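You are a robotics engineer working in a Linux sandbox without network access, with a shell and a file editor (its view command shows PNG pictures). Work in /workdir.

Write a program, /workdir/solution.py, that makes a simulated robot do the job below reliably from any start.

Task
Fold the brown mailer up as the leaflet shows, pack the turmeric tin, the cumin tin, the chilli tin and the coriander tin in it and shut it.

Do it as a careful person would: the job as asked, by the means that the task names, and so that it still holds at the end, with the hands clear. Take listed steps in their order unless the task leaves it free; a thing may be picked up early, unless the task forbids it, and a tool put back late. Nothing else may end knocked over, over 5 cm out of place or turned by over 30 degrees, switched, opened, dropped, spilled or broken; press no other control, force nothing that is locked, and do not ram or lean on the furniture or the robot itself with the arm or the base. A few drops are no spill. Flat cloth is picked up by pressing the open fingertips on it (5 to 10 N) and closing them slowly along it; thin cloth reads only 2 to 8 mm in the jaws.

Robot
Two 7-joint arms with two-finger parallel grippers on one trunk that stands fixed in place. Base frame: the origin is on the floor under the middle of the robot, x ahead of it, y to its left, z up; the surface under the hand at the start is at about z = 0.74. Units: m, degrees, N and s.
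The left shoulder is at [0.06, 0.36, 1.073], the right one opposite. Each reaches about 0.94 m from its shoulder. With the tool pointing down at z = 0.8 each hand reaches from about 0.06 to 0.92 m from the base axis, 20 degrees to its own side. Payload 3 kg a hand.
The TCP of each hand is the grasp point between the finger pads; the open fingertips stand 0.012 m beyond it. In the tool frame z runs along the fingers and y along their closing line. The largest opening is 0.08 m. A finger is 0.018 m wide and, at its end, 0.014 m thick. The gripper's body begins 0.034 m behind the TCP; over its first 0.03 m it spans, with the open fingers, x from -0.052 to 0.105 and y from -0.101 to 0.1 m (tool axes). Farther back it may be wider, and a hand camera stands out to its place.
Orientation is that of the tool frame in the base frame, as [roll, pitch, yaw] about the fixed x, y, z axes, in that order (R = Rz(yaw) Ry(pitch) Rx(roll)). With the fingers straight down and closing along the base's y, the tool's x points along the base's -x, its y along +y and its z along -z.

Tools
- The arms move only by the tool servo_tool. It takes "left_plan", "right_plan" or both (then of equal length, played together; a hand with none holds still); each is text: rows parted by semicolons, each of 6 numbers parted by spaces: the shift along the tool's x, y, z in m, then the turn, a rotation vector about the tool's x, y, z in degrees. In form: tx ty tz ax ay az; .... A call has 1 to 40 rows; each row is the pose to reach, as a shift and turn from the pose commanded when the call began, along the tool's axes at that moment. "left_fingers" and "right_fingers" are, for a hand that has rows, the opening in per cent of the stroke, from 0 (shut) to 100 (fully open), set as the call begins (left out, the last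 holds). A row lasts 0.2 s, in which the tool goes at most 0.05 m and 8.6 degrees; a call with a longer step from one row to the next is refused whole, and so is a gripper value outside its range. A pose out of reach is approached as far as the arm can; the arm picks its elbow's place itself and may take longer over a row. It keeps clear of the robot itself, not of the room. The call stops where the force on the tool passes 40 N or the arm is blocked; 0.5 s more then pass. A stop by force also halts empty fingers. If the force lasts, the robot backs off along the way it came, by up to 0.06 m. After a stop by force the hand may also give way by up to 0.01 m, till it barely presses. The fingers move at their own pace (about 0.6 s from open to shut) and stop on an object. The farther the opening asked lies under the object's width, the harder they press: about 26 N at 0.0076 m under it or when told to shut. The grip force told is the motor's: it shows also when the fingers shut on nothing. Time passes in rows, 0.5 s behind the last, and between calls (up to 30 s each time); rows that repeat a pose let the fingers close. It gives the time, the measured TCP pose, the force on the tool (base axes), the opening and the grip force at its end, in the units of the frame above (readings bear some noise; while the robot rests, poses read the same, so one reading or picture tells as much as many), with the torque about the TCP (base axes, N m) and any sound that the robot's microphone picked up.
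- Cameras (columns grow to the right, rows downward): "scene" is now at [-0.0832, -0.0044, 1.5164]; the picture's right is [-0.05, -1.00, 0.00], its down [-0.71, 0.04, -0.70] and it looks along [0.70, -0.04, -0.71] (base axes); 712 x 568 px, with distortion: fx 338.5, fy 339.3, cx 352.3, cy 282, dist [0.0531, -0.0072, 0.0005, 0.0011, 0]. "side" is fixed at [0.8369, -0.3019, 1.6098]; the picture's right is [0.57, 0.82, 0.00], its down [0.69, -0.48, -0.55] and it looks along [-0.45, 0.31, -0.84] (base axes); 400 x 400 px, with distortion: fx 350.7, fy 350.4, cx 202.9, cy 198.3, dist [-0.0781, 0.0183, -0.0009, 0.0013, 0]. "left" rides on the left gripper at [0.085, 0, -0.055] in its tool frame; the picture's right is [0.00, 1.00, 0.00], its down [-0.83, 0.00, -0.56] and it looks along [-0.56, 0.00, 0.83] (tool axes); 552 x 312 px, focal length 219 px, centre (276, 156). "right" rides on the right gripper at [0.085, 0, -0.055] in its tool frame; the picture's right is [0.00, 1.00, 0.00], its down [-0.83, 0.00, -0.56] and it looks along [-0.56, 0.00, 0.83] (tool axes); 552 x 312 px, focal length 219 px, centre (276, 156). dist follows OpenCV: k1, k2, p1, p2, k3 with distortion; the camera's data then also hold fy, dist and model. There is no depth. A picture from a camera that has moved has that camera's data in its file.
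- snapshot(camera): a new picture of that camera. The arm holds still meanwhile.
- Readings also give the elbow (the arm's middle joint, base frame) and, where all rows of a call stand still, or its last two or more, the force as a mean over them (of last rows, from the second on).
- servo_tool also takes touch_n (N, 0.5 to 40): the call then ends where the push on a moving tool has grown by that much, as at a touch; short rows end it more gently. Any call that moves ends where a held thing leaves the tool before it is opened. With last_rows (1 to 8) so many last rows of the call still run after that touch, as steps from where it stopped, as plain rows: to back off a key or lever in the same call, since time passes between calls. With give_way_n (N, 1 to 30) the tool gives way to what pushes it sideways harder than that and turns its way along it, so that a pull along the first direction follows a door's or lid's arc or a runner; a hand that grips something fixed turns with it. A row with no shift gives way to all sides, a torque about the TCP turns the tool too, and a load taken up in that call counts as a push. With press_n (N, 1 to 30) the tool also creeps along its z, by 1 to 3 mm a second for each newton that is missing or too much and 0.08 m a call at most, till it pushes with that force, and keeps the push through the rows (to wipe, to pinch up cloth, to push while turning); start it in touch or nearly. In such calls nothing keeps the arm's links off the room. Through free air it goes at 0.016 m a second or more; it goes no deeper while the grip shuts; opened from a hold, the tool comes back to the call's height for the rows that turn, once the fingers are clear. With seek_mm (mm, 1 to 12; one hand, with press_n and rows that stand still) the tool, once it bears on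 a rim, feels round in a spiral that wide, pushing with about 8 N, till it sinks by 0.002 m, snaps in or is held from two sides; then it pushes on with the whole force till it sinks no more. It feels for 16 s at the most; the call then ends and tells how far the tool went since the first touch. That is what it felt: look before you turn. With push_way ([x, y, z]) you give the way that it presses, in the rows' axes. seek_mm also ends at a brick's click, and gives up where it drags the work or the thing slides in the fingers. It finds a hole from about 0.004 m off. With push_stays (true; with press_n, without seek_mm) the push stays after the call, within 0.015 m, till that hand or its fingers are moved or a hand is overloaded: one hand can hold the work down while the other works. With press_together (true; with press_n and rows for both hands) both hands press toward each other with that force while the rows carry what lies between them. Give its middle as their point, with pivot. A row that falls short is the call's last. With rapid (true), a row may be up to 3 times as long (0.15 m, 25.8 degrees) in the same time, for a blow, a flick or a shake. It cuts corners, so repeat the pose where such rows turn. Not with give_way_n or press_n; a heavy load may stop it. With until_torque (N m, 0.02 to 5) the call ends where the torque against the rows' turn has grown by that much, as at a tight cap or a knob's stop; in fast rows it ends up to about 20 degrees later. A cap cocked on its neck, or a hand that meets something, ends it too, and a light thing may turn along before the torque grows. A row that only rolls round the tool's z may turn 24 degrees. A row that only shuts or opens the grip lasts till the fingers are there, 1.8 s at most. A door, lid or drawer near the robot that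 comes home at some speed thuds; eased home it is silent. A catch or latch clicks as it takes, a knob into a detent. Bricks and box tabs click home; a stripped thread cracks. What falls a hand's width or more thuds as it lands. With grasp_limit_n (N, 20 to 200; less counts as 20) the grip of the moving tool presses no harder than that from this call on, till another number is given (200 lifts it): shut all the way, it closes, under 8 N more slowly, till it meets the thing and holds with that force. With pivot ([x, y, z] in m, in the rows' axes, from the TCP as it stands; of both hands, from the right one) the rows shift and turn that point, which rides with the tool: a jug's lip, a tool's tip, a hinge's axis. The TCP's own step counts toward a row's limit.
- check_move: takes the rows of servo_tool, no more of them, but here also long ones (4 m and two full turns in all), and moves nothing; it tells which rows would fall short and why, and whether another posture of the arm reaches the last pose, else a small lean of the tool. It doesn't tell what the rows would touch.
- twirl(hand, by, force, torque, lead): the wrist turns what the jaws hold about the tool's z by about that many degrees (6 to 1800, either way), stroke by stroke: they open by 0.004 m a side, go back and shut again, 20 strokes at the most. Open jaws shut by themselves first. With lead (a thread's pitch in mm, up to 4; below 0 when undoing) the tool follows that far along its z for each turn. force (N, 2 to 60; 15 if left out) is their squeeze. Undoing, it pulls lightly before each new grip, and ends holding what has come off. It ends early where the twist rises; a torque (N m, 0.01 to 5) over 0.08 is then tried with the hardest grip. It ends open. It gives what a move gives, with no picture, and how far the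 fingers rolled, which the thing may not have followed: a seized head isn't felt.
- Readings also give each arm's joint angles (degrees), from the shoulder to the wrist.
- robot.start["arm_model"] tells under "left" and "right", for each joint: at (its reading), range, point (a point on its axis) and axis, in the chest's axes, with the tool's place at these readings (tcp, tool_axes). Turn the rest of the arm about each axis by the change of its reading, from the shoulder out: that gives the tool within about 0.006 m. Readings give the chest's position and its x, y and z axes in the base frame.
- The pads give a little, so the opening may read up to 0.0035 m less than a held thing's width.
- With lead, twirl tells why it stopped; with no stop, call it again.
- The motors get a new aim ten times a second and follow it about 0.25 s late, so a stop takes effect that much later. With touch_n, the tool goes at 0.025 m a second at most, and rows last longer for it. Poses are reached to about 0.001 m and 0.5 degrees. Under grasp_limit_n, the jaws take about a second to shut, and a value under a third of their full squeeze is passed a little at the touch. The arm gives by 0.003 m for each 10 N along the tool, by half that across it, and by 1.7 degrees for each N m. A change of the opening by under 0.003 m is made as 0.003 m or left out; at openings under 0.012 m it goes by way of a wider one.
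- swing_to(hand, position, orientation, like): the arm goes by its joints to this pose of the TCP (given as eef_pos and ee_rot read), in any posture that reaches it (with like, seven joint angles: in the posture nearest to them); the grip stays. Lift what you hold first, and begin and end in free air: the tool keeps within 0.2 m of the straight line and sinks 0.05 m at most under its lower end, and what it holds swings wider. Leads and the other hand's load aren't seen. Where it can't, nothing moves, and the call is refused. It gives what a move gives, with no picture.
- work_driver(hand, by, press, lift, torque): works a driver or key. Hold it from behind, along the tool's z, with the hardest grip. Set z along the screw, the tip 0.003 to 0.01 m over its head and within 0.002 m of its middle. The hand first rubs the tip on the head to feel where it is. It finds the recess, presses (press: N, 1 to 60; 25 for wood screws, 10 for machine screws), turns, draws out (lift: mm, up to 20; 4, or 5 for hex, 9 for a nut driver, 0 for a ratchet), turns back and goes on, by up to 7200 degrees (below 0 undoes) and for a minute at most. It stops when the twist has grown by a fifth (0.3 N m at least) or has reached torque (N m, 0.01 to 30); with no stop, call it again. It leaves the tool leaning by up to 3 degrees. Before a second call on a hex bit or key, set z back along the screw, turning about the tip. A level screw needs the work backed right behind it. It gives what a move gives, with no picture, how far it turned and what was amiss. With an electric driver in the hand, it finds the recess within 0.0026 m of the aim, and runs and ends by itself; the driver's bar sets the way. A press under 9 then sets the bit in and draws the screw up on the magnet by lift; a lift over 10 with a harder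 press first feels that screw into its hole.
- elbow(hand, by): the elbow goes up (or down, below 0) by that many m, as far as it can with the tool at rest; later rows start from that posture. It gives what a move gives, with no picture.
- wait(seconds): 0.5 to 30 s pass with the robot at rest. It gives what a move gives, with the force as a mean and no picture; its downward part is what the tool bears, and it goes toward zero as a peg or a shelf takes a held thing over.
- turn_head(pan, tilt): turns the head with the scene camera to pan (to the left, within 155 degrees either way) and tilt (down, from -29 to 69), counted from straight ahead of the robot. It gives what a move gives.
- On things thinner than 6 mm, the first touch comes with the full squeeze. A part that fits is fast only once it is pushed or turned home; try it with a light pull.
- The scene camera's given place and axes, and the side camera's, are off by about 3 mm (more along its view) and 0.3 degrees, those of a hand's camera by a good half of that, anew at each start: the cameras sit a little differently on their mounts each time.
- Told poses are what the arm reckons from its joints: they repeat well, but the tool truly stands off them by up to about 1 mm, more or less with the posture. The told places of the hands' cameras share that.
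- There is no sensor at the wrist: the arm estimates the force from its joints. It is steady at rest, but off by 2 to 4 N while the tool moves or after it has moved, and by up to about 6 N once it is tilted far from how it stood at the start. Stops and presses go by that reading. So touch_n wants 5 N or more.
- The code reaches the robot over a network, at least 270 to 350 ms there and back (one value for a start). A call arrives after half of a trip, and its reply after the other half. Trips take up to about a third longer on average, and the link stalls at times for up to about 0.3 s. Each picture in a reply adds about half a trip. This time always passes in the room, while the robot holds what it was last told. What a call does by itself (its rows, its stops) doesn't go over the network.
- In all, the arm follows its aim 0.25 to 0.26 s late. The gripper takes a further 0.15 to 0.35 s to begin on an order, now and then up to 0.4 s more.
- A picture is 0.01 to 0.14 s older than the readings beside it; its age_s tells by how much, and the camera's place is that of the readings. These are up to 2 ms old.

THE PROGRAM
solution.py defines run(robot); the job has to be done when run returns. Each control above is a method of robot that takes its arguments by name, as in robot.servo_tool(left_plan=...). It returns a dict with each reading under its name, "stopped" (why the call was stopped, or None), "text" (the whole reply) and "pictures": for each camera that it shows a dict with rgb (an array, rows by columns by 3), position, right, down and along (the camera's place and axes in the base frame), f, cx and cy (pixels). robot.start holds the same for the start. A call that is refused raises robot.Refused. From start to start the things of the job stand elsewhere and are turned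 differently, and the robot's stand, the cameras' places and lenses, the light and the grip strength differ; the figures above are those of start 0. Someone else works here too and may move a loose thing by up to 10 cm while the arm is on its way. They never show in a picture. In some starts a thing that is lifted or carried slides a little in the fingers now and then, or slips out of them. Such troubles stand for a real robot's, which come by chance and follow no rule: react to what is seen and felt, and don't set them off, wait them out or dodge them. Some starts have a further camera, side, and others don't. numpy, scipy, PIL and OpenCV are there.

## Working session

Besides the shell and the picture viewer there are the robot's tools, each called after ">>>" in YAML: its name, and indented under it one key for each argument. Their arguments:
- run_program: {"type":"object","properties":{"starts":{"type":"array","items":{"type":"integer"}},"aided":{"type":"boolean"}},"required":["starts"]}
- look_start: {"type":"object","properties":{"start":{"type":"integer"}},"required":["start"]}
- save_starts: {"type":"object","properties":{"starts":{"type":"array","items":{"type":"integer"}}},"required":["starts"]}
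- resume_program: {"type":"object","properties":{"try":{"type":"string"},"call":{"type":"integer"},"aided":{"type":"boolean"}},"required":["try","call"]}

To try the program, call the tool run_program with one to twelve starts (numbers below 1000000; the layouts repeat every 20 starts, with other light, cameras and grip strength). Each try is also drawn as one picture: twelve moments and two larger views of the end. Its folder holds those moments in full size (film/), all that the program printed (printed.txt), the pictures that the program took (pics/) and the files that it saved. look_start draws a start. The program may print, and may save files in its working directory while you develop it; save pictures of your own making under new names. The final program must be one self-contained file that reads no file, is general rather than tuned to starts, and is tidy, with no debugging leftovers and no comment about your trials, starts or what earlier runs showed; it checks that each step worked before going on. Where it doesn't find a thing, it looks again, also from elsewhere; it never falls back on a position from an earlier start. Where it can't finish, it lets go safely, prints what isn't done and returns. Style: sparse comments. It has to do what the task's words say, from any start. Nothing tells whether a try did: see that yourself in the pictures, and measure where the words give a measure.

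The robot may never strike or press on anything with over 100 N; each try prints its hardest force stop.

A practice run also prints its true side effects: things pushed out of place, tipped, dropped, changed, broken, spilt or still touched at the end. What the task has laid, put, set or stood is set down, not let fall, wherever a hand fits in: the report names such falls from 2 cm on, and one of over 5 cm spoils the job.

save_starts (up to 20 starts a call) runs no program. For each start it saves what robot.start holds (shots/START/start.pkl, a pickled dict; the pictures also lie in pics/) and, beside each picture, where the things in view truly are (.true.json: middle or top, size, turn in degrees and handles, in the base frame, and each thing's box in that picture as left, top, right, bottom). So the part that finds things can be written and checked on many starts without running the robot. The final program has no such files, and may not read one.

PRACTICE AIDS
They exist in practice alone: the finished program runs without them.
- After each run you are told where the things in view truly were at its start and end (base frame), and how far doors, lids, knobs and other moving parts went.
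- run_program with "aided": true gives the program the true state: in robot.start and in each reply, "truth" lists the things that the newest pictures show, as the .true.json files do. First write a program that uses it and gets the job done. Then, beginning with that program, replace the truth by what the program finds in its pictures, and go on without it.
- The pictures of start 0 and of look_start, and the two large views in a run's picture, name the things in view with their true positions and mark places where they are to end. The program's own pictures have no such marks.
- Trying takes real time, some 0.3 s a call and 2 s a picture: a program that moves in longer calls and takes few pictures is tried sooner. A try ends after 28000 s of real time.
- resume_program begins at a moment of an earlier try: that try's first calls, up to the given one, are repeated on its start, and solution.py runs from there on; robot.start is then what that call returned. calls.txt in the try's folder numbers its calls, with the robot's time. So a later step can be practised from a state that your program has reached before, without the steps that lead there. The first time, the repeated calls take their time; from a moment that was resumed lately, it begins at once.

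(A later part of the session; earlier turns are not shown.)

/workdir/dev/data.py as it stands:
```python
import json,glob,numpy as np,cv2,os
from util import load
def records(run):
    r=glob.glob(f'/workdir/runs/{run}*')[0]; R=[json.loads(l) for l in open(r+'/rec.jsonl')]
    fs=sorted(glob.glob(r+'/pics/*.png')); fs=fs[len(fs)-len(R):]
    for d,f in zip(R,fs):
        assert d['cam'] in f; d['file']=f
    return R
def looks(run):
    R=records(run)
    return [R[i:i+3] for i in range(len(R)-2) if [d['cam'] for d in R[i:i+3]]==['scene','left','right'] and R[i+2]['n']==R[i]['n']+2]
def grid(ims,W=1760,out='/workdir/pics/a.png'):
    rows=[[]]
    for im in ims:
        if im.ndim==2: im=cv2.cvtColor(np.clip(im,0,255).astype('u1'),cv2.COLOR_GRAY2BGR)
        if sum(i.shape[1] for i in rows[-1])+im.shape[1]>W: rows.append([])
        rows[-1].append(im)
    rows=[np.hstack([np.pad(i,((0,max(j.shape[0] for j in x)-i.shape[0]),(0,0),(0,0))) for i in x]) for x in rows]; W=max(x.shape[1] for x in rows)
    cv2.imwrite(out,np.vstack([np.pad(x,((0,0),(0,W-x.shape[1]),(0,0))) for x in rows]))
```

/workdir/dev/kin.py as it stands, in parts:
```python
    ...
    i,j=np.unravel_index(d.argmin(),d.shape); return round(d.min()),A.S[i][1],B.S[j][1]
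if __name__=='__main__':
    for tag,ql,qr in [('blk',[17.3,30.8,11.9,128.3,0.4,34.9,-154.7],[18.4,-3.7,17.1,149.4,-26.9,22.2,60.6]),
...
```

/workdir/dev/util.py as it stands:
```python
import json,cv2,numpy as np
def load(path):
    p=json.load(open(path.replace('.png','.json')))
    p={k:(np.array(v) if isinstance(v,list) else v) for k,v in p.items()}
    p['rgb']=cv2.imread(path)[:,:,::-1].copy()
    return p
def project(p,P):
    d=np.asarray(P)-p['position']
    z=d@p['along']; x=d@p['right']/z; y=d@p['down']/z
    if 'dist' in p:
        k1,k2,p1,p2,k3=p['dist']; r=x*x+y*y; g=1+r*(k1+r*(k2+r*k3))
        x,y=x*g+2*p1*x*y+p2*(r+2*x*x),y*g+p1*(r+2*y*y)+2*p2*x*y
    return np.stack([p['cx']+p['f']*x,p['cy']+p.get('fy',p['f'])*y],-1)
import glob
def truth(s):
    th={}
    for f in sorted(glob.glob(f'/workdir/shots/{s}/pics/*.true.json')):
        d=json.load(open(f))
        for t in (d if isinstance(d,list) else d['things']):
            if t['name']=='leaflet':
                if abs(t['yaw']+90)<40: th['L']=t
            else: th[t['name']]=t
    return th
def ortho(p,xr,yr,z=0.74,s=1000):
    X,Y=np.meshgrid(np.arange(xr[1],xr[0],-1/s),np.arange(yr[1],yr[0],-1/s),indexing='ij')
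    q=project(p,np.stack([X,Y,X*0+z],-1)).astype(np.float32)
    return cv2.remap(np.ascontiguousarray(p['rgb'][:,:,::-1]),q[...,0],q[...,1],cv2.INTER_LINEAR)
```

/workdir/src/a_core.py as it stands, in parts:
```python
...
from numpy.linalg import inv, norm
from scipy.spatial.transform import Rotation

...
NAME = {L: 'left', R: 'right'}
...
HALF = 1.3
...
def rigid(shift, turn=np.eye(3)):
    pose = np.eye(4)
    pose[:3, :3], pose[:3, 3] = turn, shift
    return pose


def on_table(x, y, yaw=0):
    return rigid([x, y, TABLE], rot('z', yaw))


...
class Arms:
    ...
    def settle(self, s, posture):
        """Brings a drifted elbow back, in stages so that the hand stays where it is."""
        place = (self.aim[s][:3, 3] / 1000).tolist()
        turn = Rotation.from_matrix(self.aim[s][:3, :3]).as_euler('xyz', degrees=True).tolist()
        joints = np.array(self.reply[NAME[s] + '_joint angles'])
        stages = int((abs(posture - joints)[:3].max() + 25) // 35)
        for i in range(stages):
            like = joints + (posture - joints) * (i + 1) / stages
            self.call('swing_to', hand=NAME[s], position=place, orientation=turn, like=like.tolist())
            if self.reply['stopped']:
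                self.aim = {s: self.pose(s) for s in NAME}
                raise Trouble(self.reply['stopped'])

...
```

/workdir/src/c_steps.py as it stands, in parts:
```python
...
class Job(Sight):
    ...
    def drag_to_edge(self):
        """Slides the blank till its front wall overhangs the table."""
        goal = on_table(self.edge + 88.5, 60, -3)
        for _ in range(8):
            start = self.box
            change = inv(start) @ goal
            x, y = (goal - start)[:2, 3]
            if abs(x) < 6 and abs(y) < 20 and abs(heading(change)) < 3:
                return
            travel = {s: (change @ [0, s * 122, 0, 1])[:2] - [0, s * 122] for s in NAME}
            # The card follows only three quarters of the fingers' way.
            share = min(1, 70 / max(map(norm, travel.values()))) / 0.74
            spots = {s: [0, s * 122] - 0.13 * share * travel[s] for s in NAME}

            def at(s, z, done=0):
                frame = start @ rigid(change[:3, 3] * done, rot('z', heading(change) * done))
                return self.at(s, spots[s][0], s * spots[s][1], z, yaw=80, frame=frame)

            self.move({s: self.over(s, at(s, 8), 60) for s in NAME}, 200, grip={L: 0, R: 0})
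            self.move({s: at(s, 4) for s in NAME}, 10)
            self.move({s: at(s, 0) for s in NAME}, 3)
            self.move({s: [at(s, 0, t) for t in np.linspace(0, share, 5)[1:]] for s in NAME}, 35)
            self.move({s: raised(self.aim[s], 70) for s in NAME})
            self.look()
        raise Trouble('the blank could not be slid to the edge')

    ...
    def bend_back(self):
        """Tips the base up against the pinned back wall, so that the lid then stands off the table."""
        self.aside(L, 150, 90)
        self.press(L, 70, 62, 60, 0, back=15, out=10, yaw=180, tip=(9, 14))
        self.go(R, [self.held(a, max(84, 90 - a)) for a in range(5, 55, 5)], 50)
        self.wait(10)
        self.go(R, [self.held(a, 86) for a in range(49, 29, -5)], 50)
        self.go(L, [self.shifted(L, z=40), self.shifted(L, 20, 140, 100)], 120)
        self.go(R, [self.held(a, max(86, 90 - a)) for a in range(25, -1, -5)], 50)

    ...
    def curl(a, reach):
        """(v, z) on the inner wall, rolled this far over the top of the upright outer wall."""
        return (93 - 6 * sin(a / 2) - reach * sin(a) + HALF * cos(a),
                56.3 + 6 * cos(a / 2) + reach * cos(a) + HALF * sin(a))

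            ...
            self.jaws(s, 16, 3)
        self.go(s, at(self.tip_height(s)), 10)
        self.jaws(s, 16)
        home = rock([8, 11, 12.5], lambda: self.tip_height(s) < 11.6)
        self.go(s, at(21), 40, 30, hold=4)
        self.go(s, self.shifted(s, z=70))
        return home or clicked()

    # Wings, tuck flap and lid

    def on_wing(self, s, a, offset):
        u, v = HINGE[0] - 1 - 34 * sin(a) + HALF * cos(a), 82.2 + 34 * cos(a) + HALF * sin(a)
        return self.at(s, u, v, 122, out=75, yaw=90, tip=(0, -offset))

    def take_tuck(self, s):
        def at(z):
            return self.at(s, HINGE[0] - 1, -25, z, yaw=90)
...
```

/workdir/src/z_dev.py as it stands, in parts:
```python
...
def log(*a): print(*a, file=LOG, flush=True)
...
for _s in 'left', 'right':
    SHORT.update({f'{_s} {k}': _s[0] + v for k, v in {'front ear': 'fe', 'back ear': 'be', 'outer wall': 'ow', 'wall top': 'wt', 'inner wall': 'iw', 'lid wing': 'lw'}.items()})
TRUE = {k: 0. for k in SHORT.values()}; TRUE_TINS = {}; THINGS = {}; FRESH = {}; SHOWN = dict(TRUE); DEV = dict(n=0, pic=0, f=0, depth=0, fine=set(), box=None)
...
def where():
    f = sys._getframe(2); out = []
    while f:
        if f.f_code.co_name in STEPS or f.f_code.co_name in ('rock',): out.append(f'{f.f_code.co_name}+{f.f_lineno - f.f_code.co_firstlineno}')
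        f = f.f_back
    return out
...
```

View /workdir/pics/a.png

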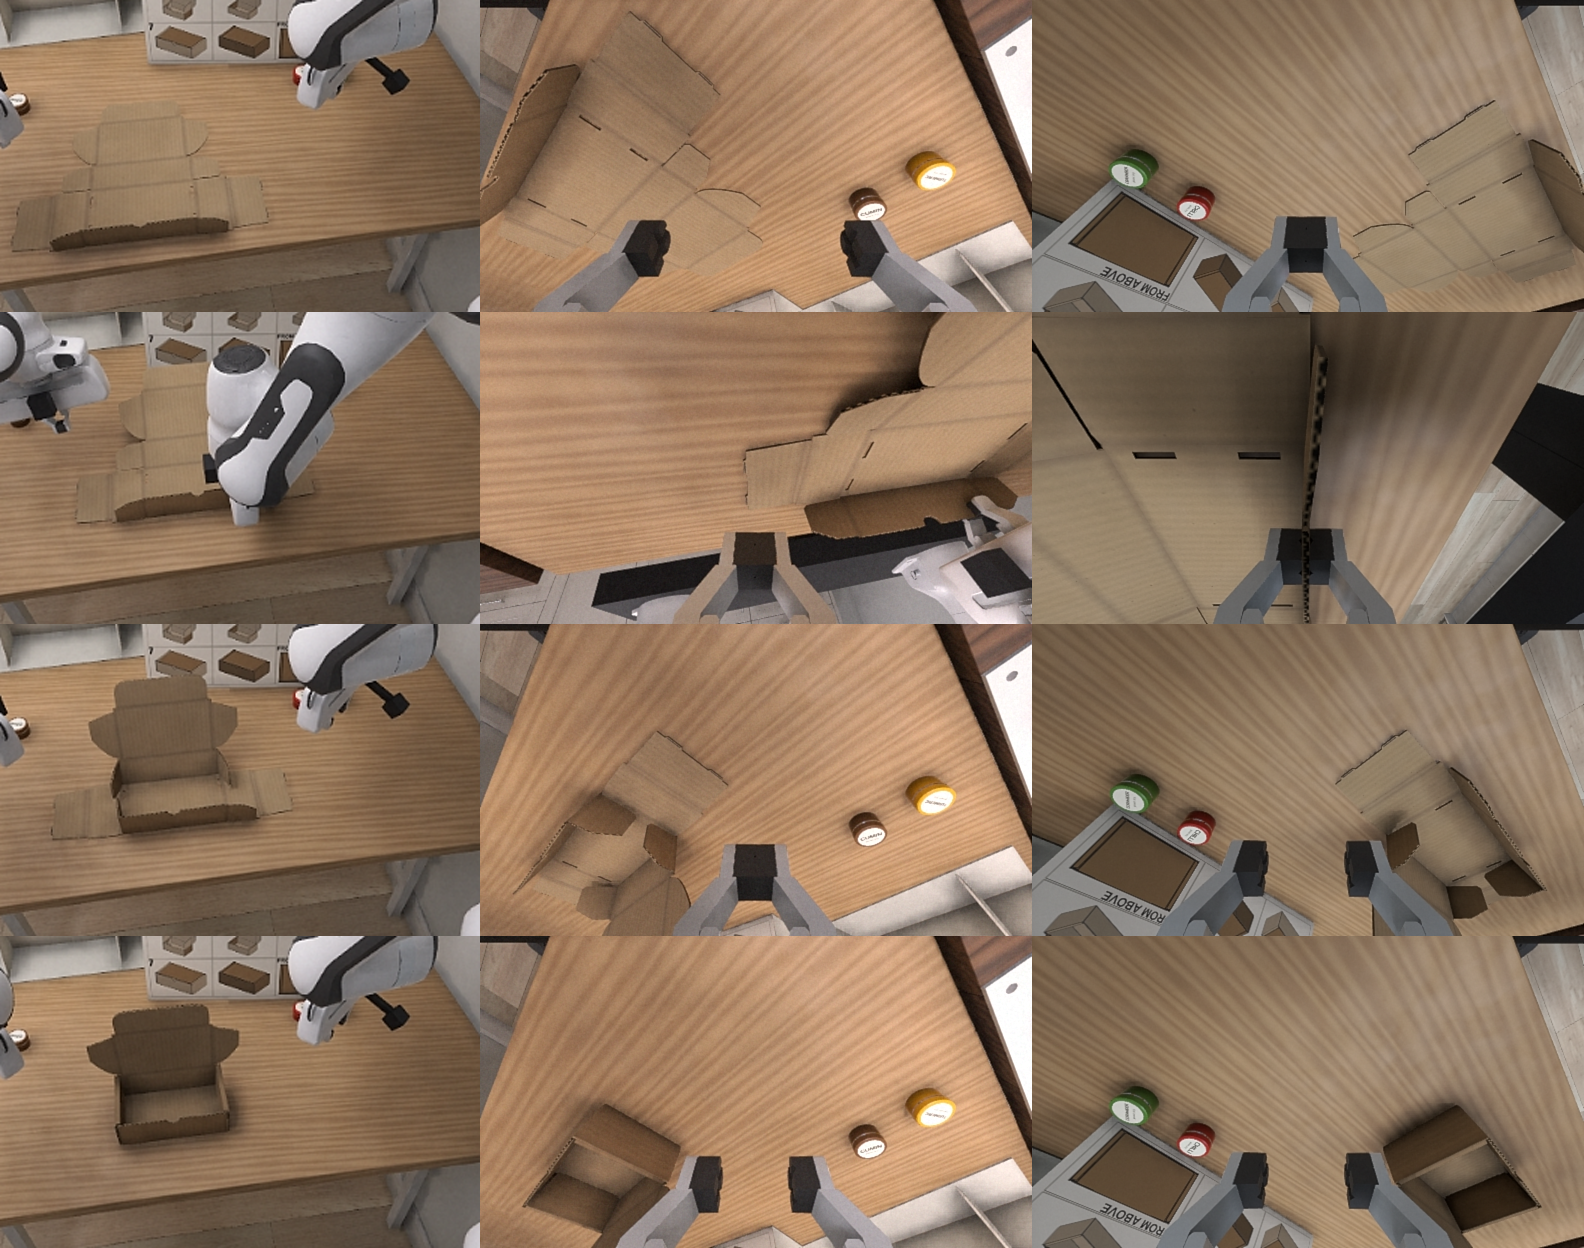

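```bash
cd /workdir; cat > src/b_model.py <<'E'


# The blank, laid flat: each panel's parent, a point and the axis of its crease, and its outline.

def mirrored(half):
    return half + [(u, -v) for u, v in half[::-1]]


PANELS = {
    'base': (None, None, None, mirrored([(-54.2, 93.2), (54.2, 93.2)])),
    'front wall': ('base', (-54.2, 0), (0, 1),
                   mirrored([(-98.5, 4), (-108.5, 11), (-108.5, 89.9), (-54.2, 89.9)])),
    'back wall': ('base', (54.2, 0), (0, -1), mirrored([(54.2, 89.9), (109, 89.9)])),
    'lid': ('back wall', (109, 0), (0, -1), mirrored([(109, 82.2), (213.5, 82.2)])),
    'tuck flap': ('lid', (213.5, 0), (0, -1),
                  mirrored([(213.5, 78), (245, 76), (258, 69), (263, 58)])),
}
EAR = [(56.5, 89.9), (56.5, 139), (93, 139), (107, 124), (107, 89.9)]
TABS = [(50, 155.1), (50, 208), (37, 208), (35, 211.2), (21, 211.2), (19, 208)]
WING = [(112, 82.2), (112, 88), (152, 125), (165, 128), (192, 127), (205, 86), (205, 82.2)]
for side in NAME:
    for part, parent, outline in (
            ('front ear', 'front wall', [(-u, v) for u, v in EAR]),
            ('back ear', 'back wall', EAR),
            ('outer wall', 'base', [(54.2, 93.2), (54.2, 148.4), (-54.2, 148.4), (-54.2, 93.2)]),
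            ('wall top', NAME[side] + ' outer wall', [(52, 148.4), (52, 155.1), (-52, 155.1), (-52, 148.4)]),
            ('inner wall', NAME[side] + ' wall top', TABS + [(-u, v) for u, v in TABS[::-1]]),
            ('lid wing', 'lid', WING)):
        PANELS[f'{NAME[side]} {part}'] = (parent, (0, side * outline[0][1]), (side, 0),
                                          [(u, side * v) for u, v in outline])
SLOTS = [[(a * 17, b * 84.5), (a * 39, b * 84.5), (a * 39, b * 88.6), (a * 17, b * 88.6)]
         for a in (1, -1) for b in (1, -1)]


def edge_pieces():
    """Short pieces of every panel's rim, on both faces: panel, crease, ends and a point inside."""
    names, pieces = list(PANELS), []
    shapes = [np.float32(panel[3]) for panel in PANELS.values()]
    for i, shape in [*enumerate(shapes), *((0, np.float32(slot)) for slot in SLOTS)]:
        for a, b in zip(shape, np.roll(shape, 1, 0)):
            if norm(b - a) < 6:
                continue
            ends = np.linspace(a, b, max(1, round(norm(b - a) / 12)) + 1)
            for p, q in zip(ends, ends[1:]):
                middle, across = (p + q) / 2, np.array([a[1] - b[1], b[0] - a[0]]) / norm(b - a)
                across *= cv2.pointPolygonTest(shapes[i], (middle + across).tolist(), False)
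                beyond = [j for j, other in enumerate(shapes) if j != i
                          and cv2.pointPolygonTest(other, (middle - across / 2).tolist(), False) > 0]
                crease = names[max(i, beyond[0])] if beyond else None
                pieces += [(i, crease, [[*x, z, 1] for x in (p, q, middle + 5 * across)]) for z in (0, 2 * HALF)]
    owners, creases, points = zip(*pieces)
    return np.array(owners), creases, np.array(points)


OWNER, CREASE, PIECES = edge_pieces()
HULLS = [ConvexHull(panel[3]).equations for panel in PANELS.values()]


def panel_frames(state):
    frames = {'base': on_table(state['x'], state['y'], state['yaw'])}
    for name, (parent, point, axis, _) in PANELS.items():
        if parent:
            turn, point = cv2.Rodrigues(np.radians(state[name]) * np.r_[axis, 0.0])[0], np.r_[point, HALF]
            frames[name] = frames[parent] @ rigid(point - turn @ point, turn)
    return np.array(list(frames.values()))


def piece_points(state):
    return np.einsum('nij,nkj->nki', panel_frames(state)[OWNER, :3], PIECES)


def hidden(state, points, eye):
    """Which of the points a panel hides from the eye."""
    result = np.zeros(len(points), bool)
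    for frame, hull in zip(panel_frames(state), HULLS):
        local, local_eye = ((p - frame[:3, 3]) @ frame[:3, :3] - [0, 0, HALF] for p in (points, eye))
        share = local[:, 2] / (local[:, 2] - local_eye[2] + 1e-9)
        hit = local[:, :2] + share[:, None] * (local_eye[:2] - local[:, :2])
        result |= (share > 0) & (share < 1) & ((hit @ hull[:, :2].T + hull[:, 2]).max(1) < -0.05)
    return result


class View:
    """A picture, with its colours scaled so that wood grain and noise count little."""

    def __init__(self, camera, picture):
        self.camera, self.picture = camera, picture
        self.rgb = np.ascontiguousarray(picture['rgb'])
        self.log = np.log(cv2.GaussianBlur(self.rgb.astype('f'), (0, 0), 0.7) + 6)
        red, green, blue = self.log.transpose(2, 0, 1)
        self.brown = ((red - blue > 0.2) & (red > green) & (green > blue) & (red - green < 0.6)).astype('f')
        steps = np.concatenate([np.gradient(self.log, axis=k)[self.brown > 0][::7] for k in (0, 1)])
        steps = np.r_[steps, 0.01 * np.eye(3)]
        calm = steps
        for _ in range(4):
            whiten = np.linalg.cholesky(inv(calm.T @ calm / len(calm) + 1e-7 * np.eye(3)))
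            calm = steps[norm(steps @ whiten, axis=1) < 3.2]
        self.plain = (self.log @ whiten).astype('f')

    def pose(self, state):
        """The camera's frame, with the error of its mount taken out."""
        mount = np.array([state[self.camera, i] for i in range(6)], float)
        told = rigid(np.array(self.picture['position']) * 1000,
                     np.array([self.picture[k] for k in ('right', 'down', 'along')]).T)
        return told @ rigid(mount[:3], cv2.Rodrigues(np.radians(mount[3:]))[0])

    def project(self, state, points):
        pose, lens = self.pose(state), self.picture
        x, y, z = np.moveaxis((points - pose[:3, 3]) @ pose[:3, :3], -1, 0)
        x, y = (np.clip(c / np.maximum(z, 1), -1.8, 1.8) for c in (x, y))
        k1, k2, p1, p2, k3 = lens.get('dist', np.zeros(5))
        r = x * x + y * y
        gain = 1 + r * (k1 + r * (k2 + r * k3))
        x, y = x * gain + 2 * p1 * x * y + p2 * (r + 2 * x * x), y * gain + p1 * (r + 2 * y * y) + 2 * p2 * x * y
        return np.stack([lens['cx'] + lens['f'] * x, lens['cy'] + lens.get('fy', lens['f']) * y], -1)

    def read(self, image, pixels, border=cv2.BORDER_CONSTANT):
        flat = pixels.reshape(len(pixels), -1, 2).astype('f')
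        values = cv2.remap(image, flat, None, cv2.INTER_LINEAR, borderMode=border)
        return values.reshape(pixels.shape[:-1] + image.shape[2:])


class Edges:
    """The pieces that a view should show, and how much edge it shows at offsets across each."""

    def __init__(self, view, state, reach):
        self.view, self.offsets = view, np.arange(-reach, reach + 0.1, 0.5)
        points = piece_points(state)
        pixels = view.project(state, points)
        along = pixels[:, 1] - pixels[:, 0]
        length = norm(along, axis=1) + 1e-9
        middle = pixels[:, :2].mean(1)
        shown = ((middle > 3) & (middle < np.array(view.rgb.shape[1::-1]) - 4)).all(1) & (length > 1.5)
        shown &= [crease is None or state[crease] > 35 for crease in CREASE]
        shown &= ~hidden(state, points[:, :2].mean(1), view.pose(state)[:3, 3])
        self.index = np.flatnonzero(shown)
        self.points, self.middle = points[shown, :2].mean(1), middle[shown]
        self.normal = (along[:, ::-1] * [1, -1] / length[:, None])[shown]
        self.weight = np.minimum(length[shown] / 8, 1)
        self.match = np.zeros((len(self.index), len(self.offsets)))
        if not len(self.index):
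            return
        across = np.arange(-reach - 0.5, reach + 0.6, 0.5)[:, None] * self.normal[:, None]
        spots = self.middle[:, None] + np.linspace(-0.4, 0.4, 5)[:, None] * along[shown, None]
        colours = view.read(view.plain, spots[:, :, None] + across[:, None], cv2.BORDER_REPLICATE).mean(1)
        strength = ((colours[:, 2:] - colours[:, :-2]) ** 2).sum(2)
        # Where the panel's own side of the edge isn't brown, the robot is in the way.
        card = view.read(view.brown, pixels[shown, 2, None] + across[:, 1:-1]) > 0.9
        self.match = np.where(card, strength / (strength + 9), 0.25)

    def shift(self, state, points=None):
        pixels = self.view.project(state, self.points if points is None else points)
        return ((pixels - self.middle) * self.normal).sum(-1)

    def score(self, shift, blur):
        match = maximum_filter1d(self.match, 2 * blur + 1, axis=1) - 0.3 - 0.03 * blur
        column = np.rint(2 * (shift - self.offsets[0])).astype(int).clip(0, len(self.offsets) - 1)
        return match[np.arange(len(match)), column] @ self.weight


def refine(views, state, spread, widths=(2.5, 1.8, 1.2, 0.9, 0.9)):
    """Draws the model's edges onto those seen. spread: the free parameters and how far each may be off."""
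    start, state = state, dict(state)
    for width in widths:
        matrix = np.diag([1 / x ** 2 for x in spread.values()])
        vector = matrix @ [start[k] - state[k] for k in spread]
        nudged = [{**state, k: state[k] + 0.1} for k in spread]
        moved = [piece_points(other)[:, :2].mean(1) for other in [state] + nudged]
        for view in views:
            edges = Edges(view, state, round(3 * width))
            shifts = np.array([edges.shift(other, points[edges.index])
                               for other, points in zip([state] + nudged, moved)])
            slope = (shifts[1:] - shifts[0]).T / 0.1
            bell = np.exp(-0.5 * (edges.offsets / width) ** 2)
            pull = edges.match ** 3 * bell / bell.sum()
            weight = edges.weight / (pull.sum(1) + 0.05)
            matrix += slope.T @ (slope * (weight * pull.sum(1))[:, None])
            vector += slope.T @ (weight * (pull @ edges.offsets))
        for k, step in zip(spread, np.linalg.solve(matrix, vector)):
            state[k] += 1.6 * step
    return state
E
sed -i 's/^from scipy.spatial.transform import Rotation/from scipy.ndimage import maximum_filter1d\nfrom scipy.spatial import ConvexHull\nfrom scipy.spatial.transform import Rotation/' src/a_core.py
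cat > dev/pm.py <<'E'
import numpy as np,cv2,time
from data import *
exec(open('/workdir/src/a_core.py').read()+open('/workdir/src/b_model.py').read())
np.set_printoptions(precision=1,suppress=True,linewidth=200)
SHORT = {'front wall': 'front', 'back wall': 'back', 'lid': 'lid', 'tuck flap': 'tuck'}
for _s in 'left', 'right':
    SHORT.update({f'{_s} {k}': _s[0] + v for k, v in {'front ear': 'fe', 'back ear': 'be', 'outer wall': 'ow', 'wall top': 'wt', 'inner wall': 'iw', 'lid wing': 'lw'}.items()})
MOUNT0={(c,i):0. for c in('scene','left','right') for i in range(6)}
def tstate(d,m=MOUNT0): return {**{k:d['angle'][v] for k,v in SHORT.items()},**dict(zip(('x','y','yaw'),d['box'])),**m}
def view(d): return View(d['cam'],load(d['file']))
def xyw(s): return np.array([s['x'],s['y'],s['yaw']])
def draw(v,st,k=3,pad=12,feat=False,size=None):
    e=Edges(v,st,1); P=v.project(st,piece_points(st))[e.index]
    if not len(P): return np.zeros((10,10,3),'u1')
    lo=np.maximum(P[:,:2].reshape(-1,2).min(0)-pad,0).astype(int); hi=(P[:,:2].reshape(-1,2).max(0)+pad).astype(int)
    im=np.clip((v.rgb[:,:,::-1]/255.)**.7*255,0,255).astype('u1')
    if feat:
        g=np.sqrt(sum((np.gradient(v.plain,axis=a)**2).sum(2) for a in(0,1))); im=cv2.cvtColor(np.clip(g*25,0,255).astype('u1'),cv2.COLOR_GRAY2BGR)
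    im=im[lo[1]:hi[1],lo[0]:hi[0]]
    if size: k=min(size/im.shape[0],size*1.4/im.shape[1])
    im=cv2.resize(im,None,fx=k,fy=k,interpolation=cv2.INTER_CUBIC)
    for p,m in zip(P,e.match[:,2]):
        for t in(.25,.75):
            q=(p[0]*t+p[1]*(1-t)-lo+.5)*k-.5; cv2.circle(im,tuple((q*16).astype(int).tolist()),12,(0,255,0) if m>.4 else (255,0,0) if m==.25 else (0,0,255),-1,cv2.LINE_AA,4)
    return im
E
cd dev; python3 - <<'P'
from pm import *
print(len(OWNER))
Ls=[l for l in looks('067_start12') if l[0]['n'] in (77,81,85,5)]; print([l[0]['n'] for l in looks('067_start12')])
R=[d for d in records('067_start12') if 'calibrate' in str(d['where'])]
V=[view(d) for d in R]; st=tstate(R[0]); t=time.time()
sp={'x':10,'y':10,'yaw':5,**{(c,i):(3 if i<3 else .3)*(1 if c=='scene' else .55) for c in('scene','left','right') for i in range(6)}}
s2=refine(V,st,sp,(3,2.5,2,1.5,1.2,1,.9,.9,.9,.9)); print(time.time()-t,xyw(st),xyw(s2),[np.round([s2[c,i] for i in range(6)],2).tolist() for c in('scene','left','right')])
grid([draw(V[i],s2,size=600) for i in (0,4,5,7)])
P
```

```text
946
[5, 9, 25, 41, 57, 73, 77, 81, 85, 93, 101, 124, 132, 144, 164, 169, 177, 189, 197, 205, 220, 228, 236, 243, 279, 287, 322, 325, 344, 347, 363, 366, 385, 388, 404, 420, 434, 450, 453]
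0.5907261371612549 [497.7 -34.7  29.2] [496.4 -34.7  29.6] [[2.36, 0.2, 2.71, -0.07, 0.07, -0.0], [0.29, 0.28, 2.91, 0.14, 0.04, -0.02], [2.99, 0.42, 1.55, 0.08, -0.14, -0.29]]
```

View /workdir/pics/a.png

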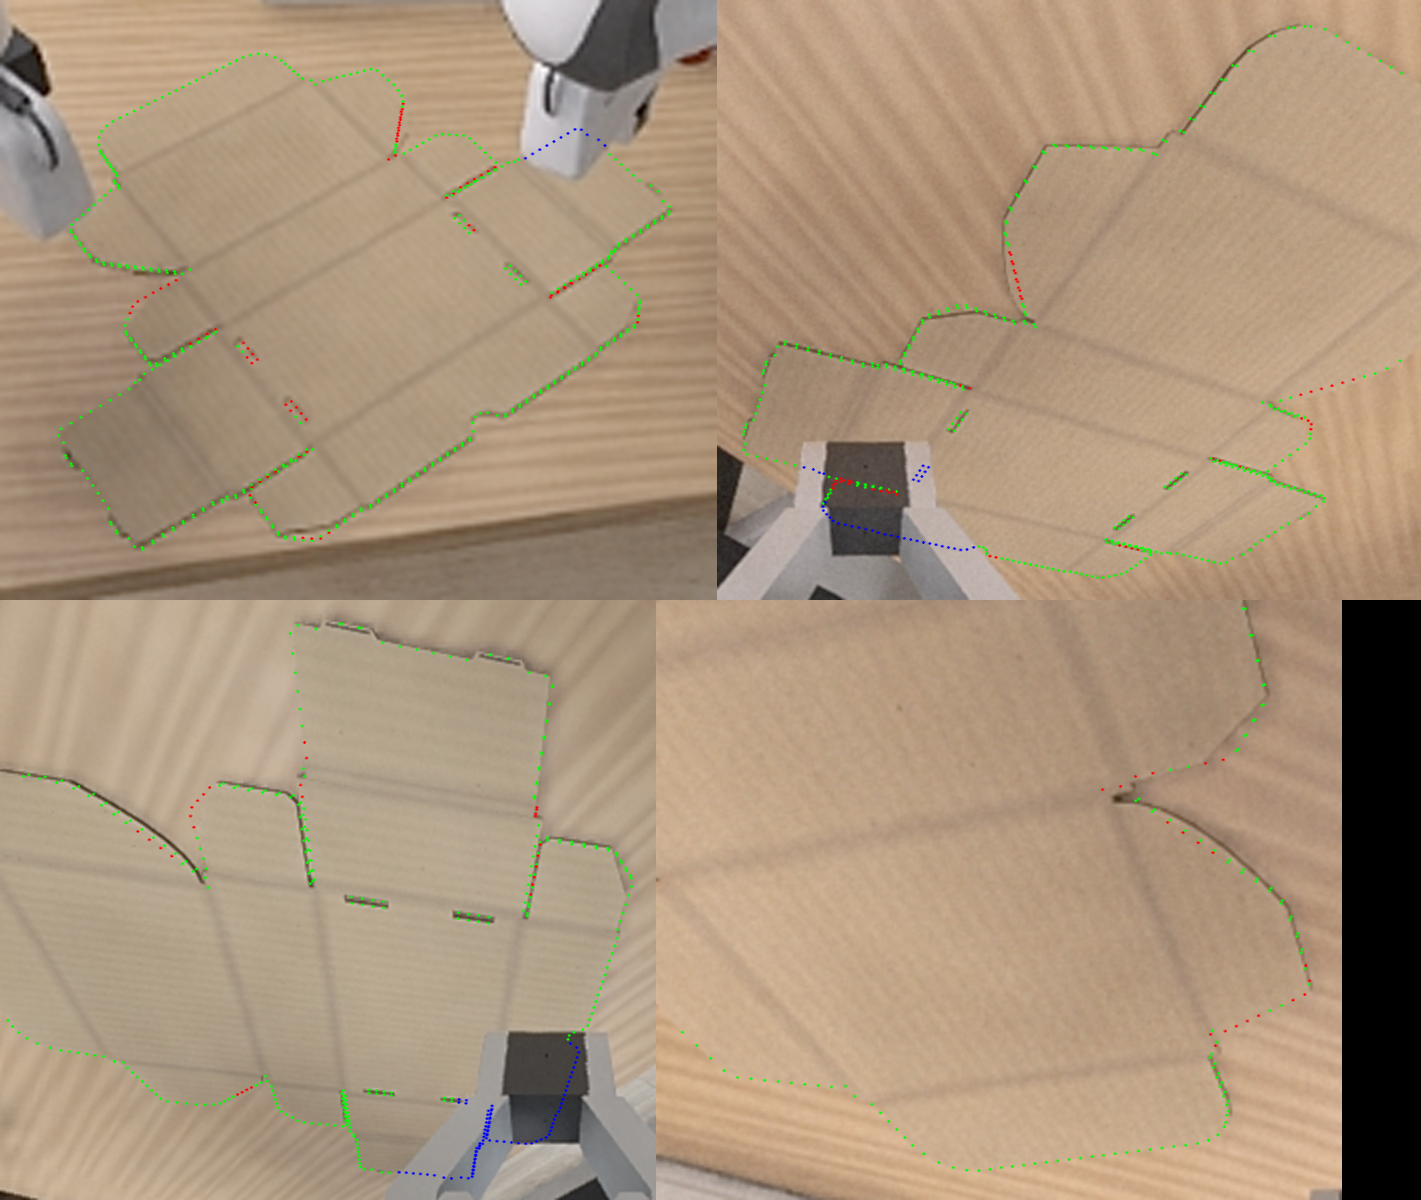

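```bash
cd /workdir/dev; cat > fitshape.py <<'P'
from pm import *
sp={'x':10,'y':10,'yaw':5,**{(c,i):(3 if i<3 else .3)*(1 if c=='scene' else .55) for c in('scene','left','right') for i in range(6)}}
def calib(run):
    R=[d for d in records(run) if 'calibrate' in str(d['where'])]
    V=[view(d) for d in R]; st=tstate(R[0])
    s2=refine(V,st,sp,(3,2.5,2,1.5,1.2,1,.9,.9,.9,.9)); print(xyw(st),xyw(s2),[np.round([s2[c,i] for i in range(6)],2).tolist() for c in('scene','left','right')])
    return V,s2
if __name__=='__main__':
  acc=[]
  for run in('067_start12','063'):
    V,s=calib(run); k=4
    U,W=np.meshgrid(np.arange(-120,275,1/k),np.arange(40,220,1/k))
    for v in V:
        if v.camera=='scene': continue
        for sg in(1,-1):
            P=np.stack([U,sg*W,U*0+2.6,U*0+1],-1)@on_table(*xyw(s))[:3].T; q=v.project(s,P)
            g=np.sqrt(sum((np.gradient(v.plain,axis=a)**2).sum(2) for a in(0,1)))
            w=v.read(cv2.erode(v.brown,np.ones((5,5))),q)*(200/norm(P-v.pose(s)[:3,3],axis=2))**5
            lg=v.log[...,1]; acc.append((v.read(np.minimum(g,8),q)*w,w,v.read(lg-cv2.GaussianBlur(lg,(0,0),4),q).clip(-.25,.1)*w))
  W=sum(a[1] for a in acc)+1e-6; ims=[sum(a[0] for a in acc)/W*40,sum(a[2] for a in acc)/W*800+170]; out=[]
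  for im in ims[1:]:
    im=cv2.cvtColor(im.clip(0,255).astype('u1'),cv2.COLOR_GRAY2BGR)
    for p in PANELS.values():
        for a,b in zip(p[3],np.roll(p[3],1,0)):
            for t in np.linspace(0,1,int(norm(np.subtract(a,b))/4)+2):
                q=((np.array(a)*t+b*(1-t))-[-120,40])*k; cv2.circle(im,tuple(np.round(q).astype(int).tolist()),1,(0,0,255),-1)
    for u in range(-120,275,10):
        for w in range(40,220,10): cv2.circle(im,((u+120)*k,(w-40)*k),1 if u%50 or w%50 else 3,(255,100,0),-1)
    out.append(im)
  grid(out)
P
python3 fitshape.py
```

```text
[497.7 -34.7  29.2] [496.4 -34.7  29.6] [[2.36, 0.2, 2.71, -0.07, 0.07, -0.0], [0.29, 0.28, 2.91, 0.14, 0.04, -0.02], [2.99, 0.42, 1.55, 0.08, -0.14, -0.29]]
[526.6 -40.7  32.7] [526.1 -41.6  33. ] [[1.75, -0.6, 2.49, 0.0, 0.18, 0.18], [-1.19, 0.64, -0.38, 0.14, 0.02, -0.07], [1.73, 0.08, 0.79, -0.04, 0.16, -0.25]]
```

View /workdir/pics/a.png

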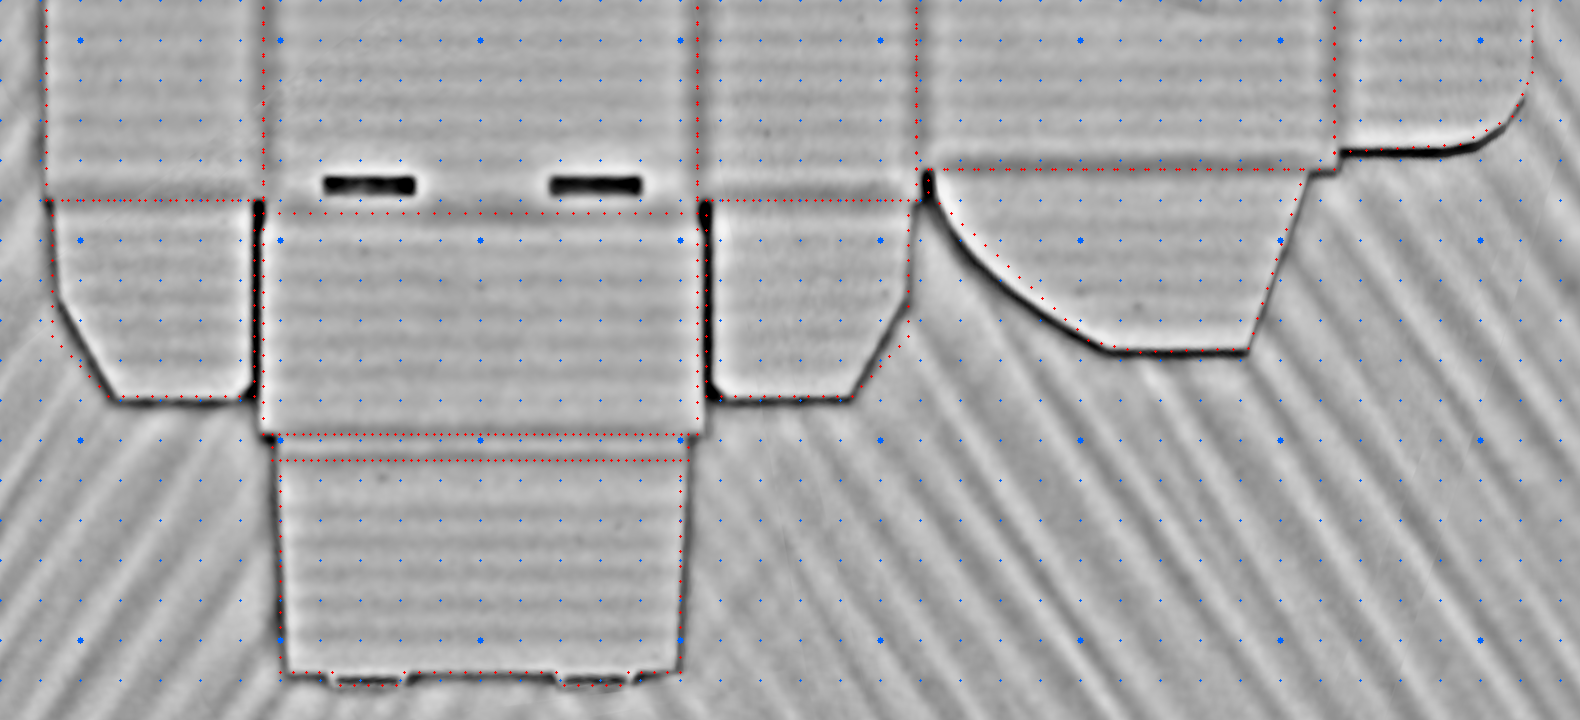

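```bash
cd /workdir; python3 - <<'P'
s=open('src/b_model.py').read()
def rep(a,b):
    global s
    assert a in s, a
    s=s.replace(a,b)
rep("[(213.5, 78), (245, 76), (258, 69), (263, 58)]","[(213.5, 77.3), (243, 77.3), (253, 73.5), (260, 65), (262.5, 55)]")
rep("[(56.5, 89.9), (56.5, 139), (93, 139), (107, 124), (107, 89.9)]","[(57, 89.9), (57, 139.4), (92, 139.4), (106, 114.5), (107, 89.9)]")
rep("[(50, 155.1), (50, 208), (37, 208), (35, 211.2), (21, 211.2), (19, 208)]","[(51.7, 155.1), (49, 208.4), (37, 208.4), (36, 211.2), (20, 211.2), (19, 208.4)]")
rep("[(112, 82.2), (112, 88), (152, 125), (165, 128), (192, 127), (205, 86), (205, 82.2)]","[(113, 82.2), (113, 90), (122, 103), (138, 117), (157, 127.5), (191, 127.5), (206.5, 82.2)]")
rep("[(54.2, 93.2), (54.2, 148.4), (-54.2, 148.4), (-54.2, 93.2)]","[(55, 93.2), (55, 148.4), (-55, 148.4), (-55, 93.2)]")
rep("(a * 17, b * 84.5), (a * 39, b * 84.5), (a * 39, b * 88.6), (a * 17, b * 88.6)","(a * 17, b * 84), (a * 39.5, b * 84), (a * 39.5, b * 88.6), (a * 17, b * 88.6)")
open('src/b_model.py','w').write(s)
P
cd dev; python3 fitshape.py; cat > ev.py <<'P'
from fitshape import *
import sys
for run in sys.argv[1:]:
    V,s=calib({'066':'063'}.get(run,run)); m={k:s[k] for k in MOUNT0}
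    for l in looks(run):
        if 'calibrate' in str(l[0]['where']) or 'park' in str(l[0]['where']): continue
        st=tstate(l[2],m); V=[view(d) for d in l]; out=[]
        for vs in (V,V[:1],V[1:2],V[2:]):
            s2=refine(vs,{**st,'x':st['x']+1.5,'y':st['y']-1.5},{'x':10,'y':10,'yaw':5}); out.append(xyw(s2)-xyw(st))
        print(l[0]['n'],*out,*[f'{Edges(v,s2,1).score(np.zeros(len(Edges(v,s2,1).index)),0):.0f}/{Edges(v,s2,1).weight.sum():.0f}' for v in V])
P
python3 ev.py 067_start12
```

```text
[497.7 -34.7  29.2] [497.  -34.6  29.5] [[1.34, -0.02, 3.44, -0.08, 0.12, 0.04], [0.75, 0.01, 2.93, 0.12, 0.01, -0.01], [2.75, 0.48, 1.69, 0.09, -0.18, -0.18]]
[526.6 -40.7  32.7] [526.6 -41.3  32.9] [[1.2, -1.22, 3.49, -0.02, 0.21, 0.21], [-0.74, 0.3, -0.24, 0.1, -0.01, -0.06], [1.67, -0.01, 0.78, -0.05, 0.09, -0.11]]
[497.7 -34.7  29.2] [497.  -34.6  29.5] [[1.34, -0.02, 3.44, -0.08, 0.12, 0.04], [0.75, 0.01, 2.93, 0.12, 0.01, -0.01], [2.75, 0.48, 1.69, 0.09, -0.18, -0.18]]
5 [-0.9  0.   0.2] [-0.6  0.1  0.2] [-0.8  0.5  0.3] [-1.  -0.5  0.3] 42/128 85/179 111/207
93 [-0.3 -0.1 -0.1] [-0.1 -0.6 -0.4] [ 0.1 -0.3  0.1] [-0.5 -0.5 -0. ] 32/131 76/166 86/164
101 [-0.2 -0.1 -0.1] [ 0.1  1.2 -0.2] [-0.  -0.4 -0. ] [-0.3 -0.1 -0.1] 39/134 83/167 95/165
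124 [-0.4  0.1  0.1] [-0.2 -0.7  0.1] [-0.2  0.6  0.1] [-0.7 -0.9  0.2] 66/144 92/206 84/167
132 [0.1 0.2 0.1] [-0.3  0.2 -0.7] [0.1 0.2 0.1] [0.  0.2 0.1] 37/131 85/187 60/115
144 [0.1 0.7 0.2] [-1.1 -0.1 -0.3] [-0.4  0.7 -0.1] [0.1 0.4 0.2] 35/138 86/181 54/105
164 [-0.5  0.3  0.2] [-0.8 -0.1  0.2] [-0.5  1.1  0.1] [-0.7 -0.2  0.4] 95/172 72/147 100/194
169 [-0.4  0.2  0.2] [-0.8 -0.1  0.2] [-0.6  1.3  0.1] [-0.7 -0.3  0.4] 95/172 69/147 101/195
177 [ 0.5 -0.6 -0.1] [ 0.2 -0.5  0.1] [ 0.6 -1.1 -0.1] [ 0.1 -0.3  0.1] 59/165 70/156 112/191
189 [-0.2 -0.5 -0.4] [-0.8 -1.1 -0.3] [ 0.1 -1.1 -0.3] [-0.6 -0.1 -0.2] 59/168 69/160 113/191
197 [-0.1  0.2  0.1] [-0.4 -0.5 -0. ] [0.  0.8 0.2] [-0.3 -0.   0.2] 92/168 95/207 112/193
205 [0.4 0.8 0.3] [-0.4  0.3 -0.1] [-0.   1.4  0.1] [0.3 0.2 0.4] 61/168 94/205 65/145
220 [0.7 0.5 0.2] [-0.2 -0.2 -0.1] [ 0.4  0.5 -0. ] [0.6 0.4 0.3] 63/173 92/193 75/160
228 [-0.3 -0.  -0. ] [-0.8 -0.6 -0.1] [-0.2  0.5  0.1] [-0.3 -0.6 -0.1] 93/173 96/204 124/217
236 [-0.1 -0.5 -0.1] [-0.  -1.1 -0.4] [ 0.3 -0.6  0.2] [-0.4 -0.1 -0. ] 55/173 59/145 119/213
243 [ 0.  -0.3 -0.1] [ 0.4 -0.8 -0.3] [ 0.4 -0.5  0.2] [-0.3  0.2 -0. ] 55/175 58/152 123/205
279 [-0.6  0.4 -0. ] [-1.2  0.3 -0. ] [-0.3  0.9  0.2] [-0.3  0.1 -0.4] 83/151 113/207 142/232
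287 [-0.3  0.5 -0.2] [-0.7 -0.2 -0.1] [0.5 0.2 0.2] [-0.3  0.5 -0.3] 52/151 114/217 78/167
322 [0.1 0.3 0. ] [-0.5 -1.1  0.2] [0.1 0.9 0. ] [ 0.5  0.  -0. ] 93/158 116/229 141/232
325 [0.2 0.3 0. ] [-0.4 -1.2  0.2] [0.2 0.9 0. ] [ 0.4  0.  -0. ] 93/158 115/229 141/232
344 [0.2 0.3 0. ] [-0.6 -1.2  0.2] [0.2 1.  0. ] [ 0.4 -0.1 -0.1] 93/158 122/229 141/232
347 [ 0.3  0.4 -0. ] [-0.6 -1.3  0.2] [0.3 1.1 0. ] [ 0.5 -0.1 -0. ] 93/158 121/229 141/232
363 [ 0.3  0.5 -0.1] [-0.6 -1.1  0.2] [ 0.4  1.3 -0.2] [ 0.3  0.1 -0. ] 93/159 106/229 141/232
366 [ 0.3  0.5 -0.1] [-0.6 -1.2  0.1] [ 0.4  1.3 -0.1] [ 0.4  0.2 -0.1] 93/159 107/229 141/232
385 [ 0.3  0.3 -0.1] [-0.4 -1.2  0.3] [ 0.4  1.  -0.1] [ 0.5  0.2 -0.2] 91/159 108/230 150/232
388 [ 0.4  0.3 -0.1] [-0.3 -1.1  0.2] [ 0.5  1.  -0.2] [ 0.5  0.2 -0.1] 92/159 107/230 150/232
404 [ 0.3 -0.2  0.1] [-0.2 -1.   0.2] [ 0.3  0.7 -0.1] [ 0.3 -0.5  0.2] 92/158 102/226 132/236
420 [-0.3 -0.8 -0.5] [-1.2 -0.6 -0.4] [  0.1 -16.7  -0.5] [ 0.9 -0.5 -0.9] 93/170 36/157 109/261
434 [-0.2 -0.6 -0.1] [-1.5 -1.2 -0.3] [-0.1 -0.1 -0.2] [ 0.  -0.7  0. ] 105/177 94/220 134/253
450 [-0.8 -1.1 -0. ] [-1.8 -1.  -0.3] [-0.  -2.   0.9] [ 0.  -0.6 -0.6] 81/163 77/206 131/248
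453 [-0.7 -1.1 -0. ] [-1.6 -1.  -0.2] [-0.1 -2.2  0.8] [-0.  -0.6 -0.6] 82/163 79/207 129/246
```

```bash
cd /workdir; cd dev; python3 - <<'P'
from pm import *
ims=[]
for i in range(20):
    v=View('scene',load(f'/workdir/shots/{i}/pics/000_scene.png'))
    X,Y=np.meshgrid(np.arange(1000,150,-3.),np.arange(520,-520,-3.),indexing='ij')
    im=v.read(v.rgb,v.project(MOUNT0,np.stack([X,Y,X*0+740],-1)))[:,:,::-1].copy(); cv2.putText(im,str(i),(3,275),0,.6,(0,255,0),2); ims.append(im)
grid(ims)
P
```

```text
(no output)
```

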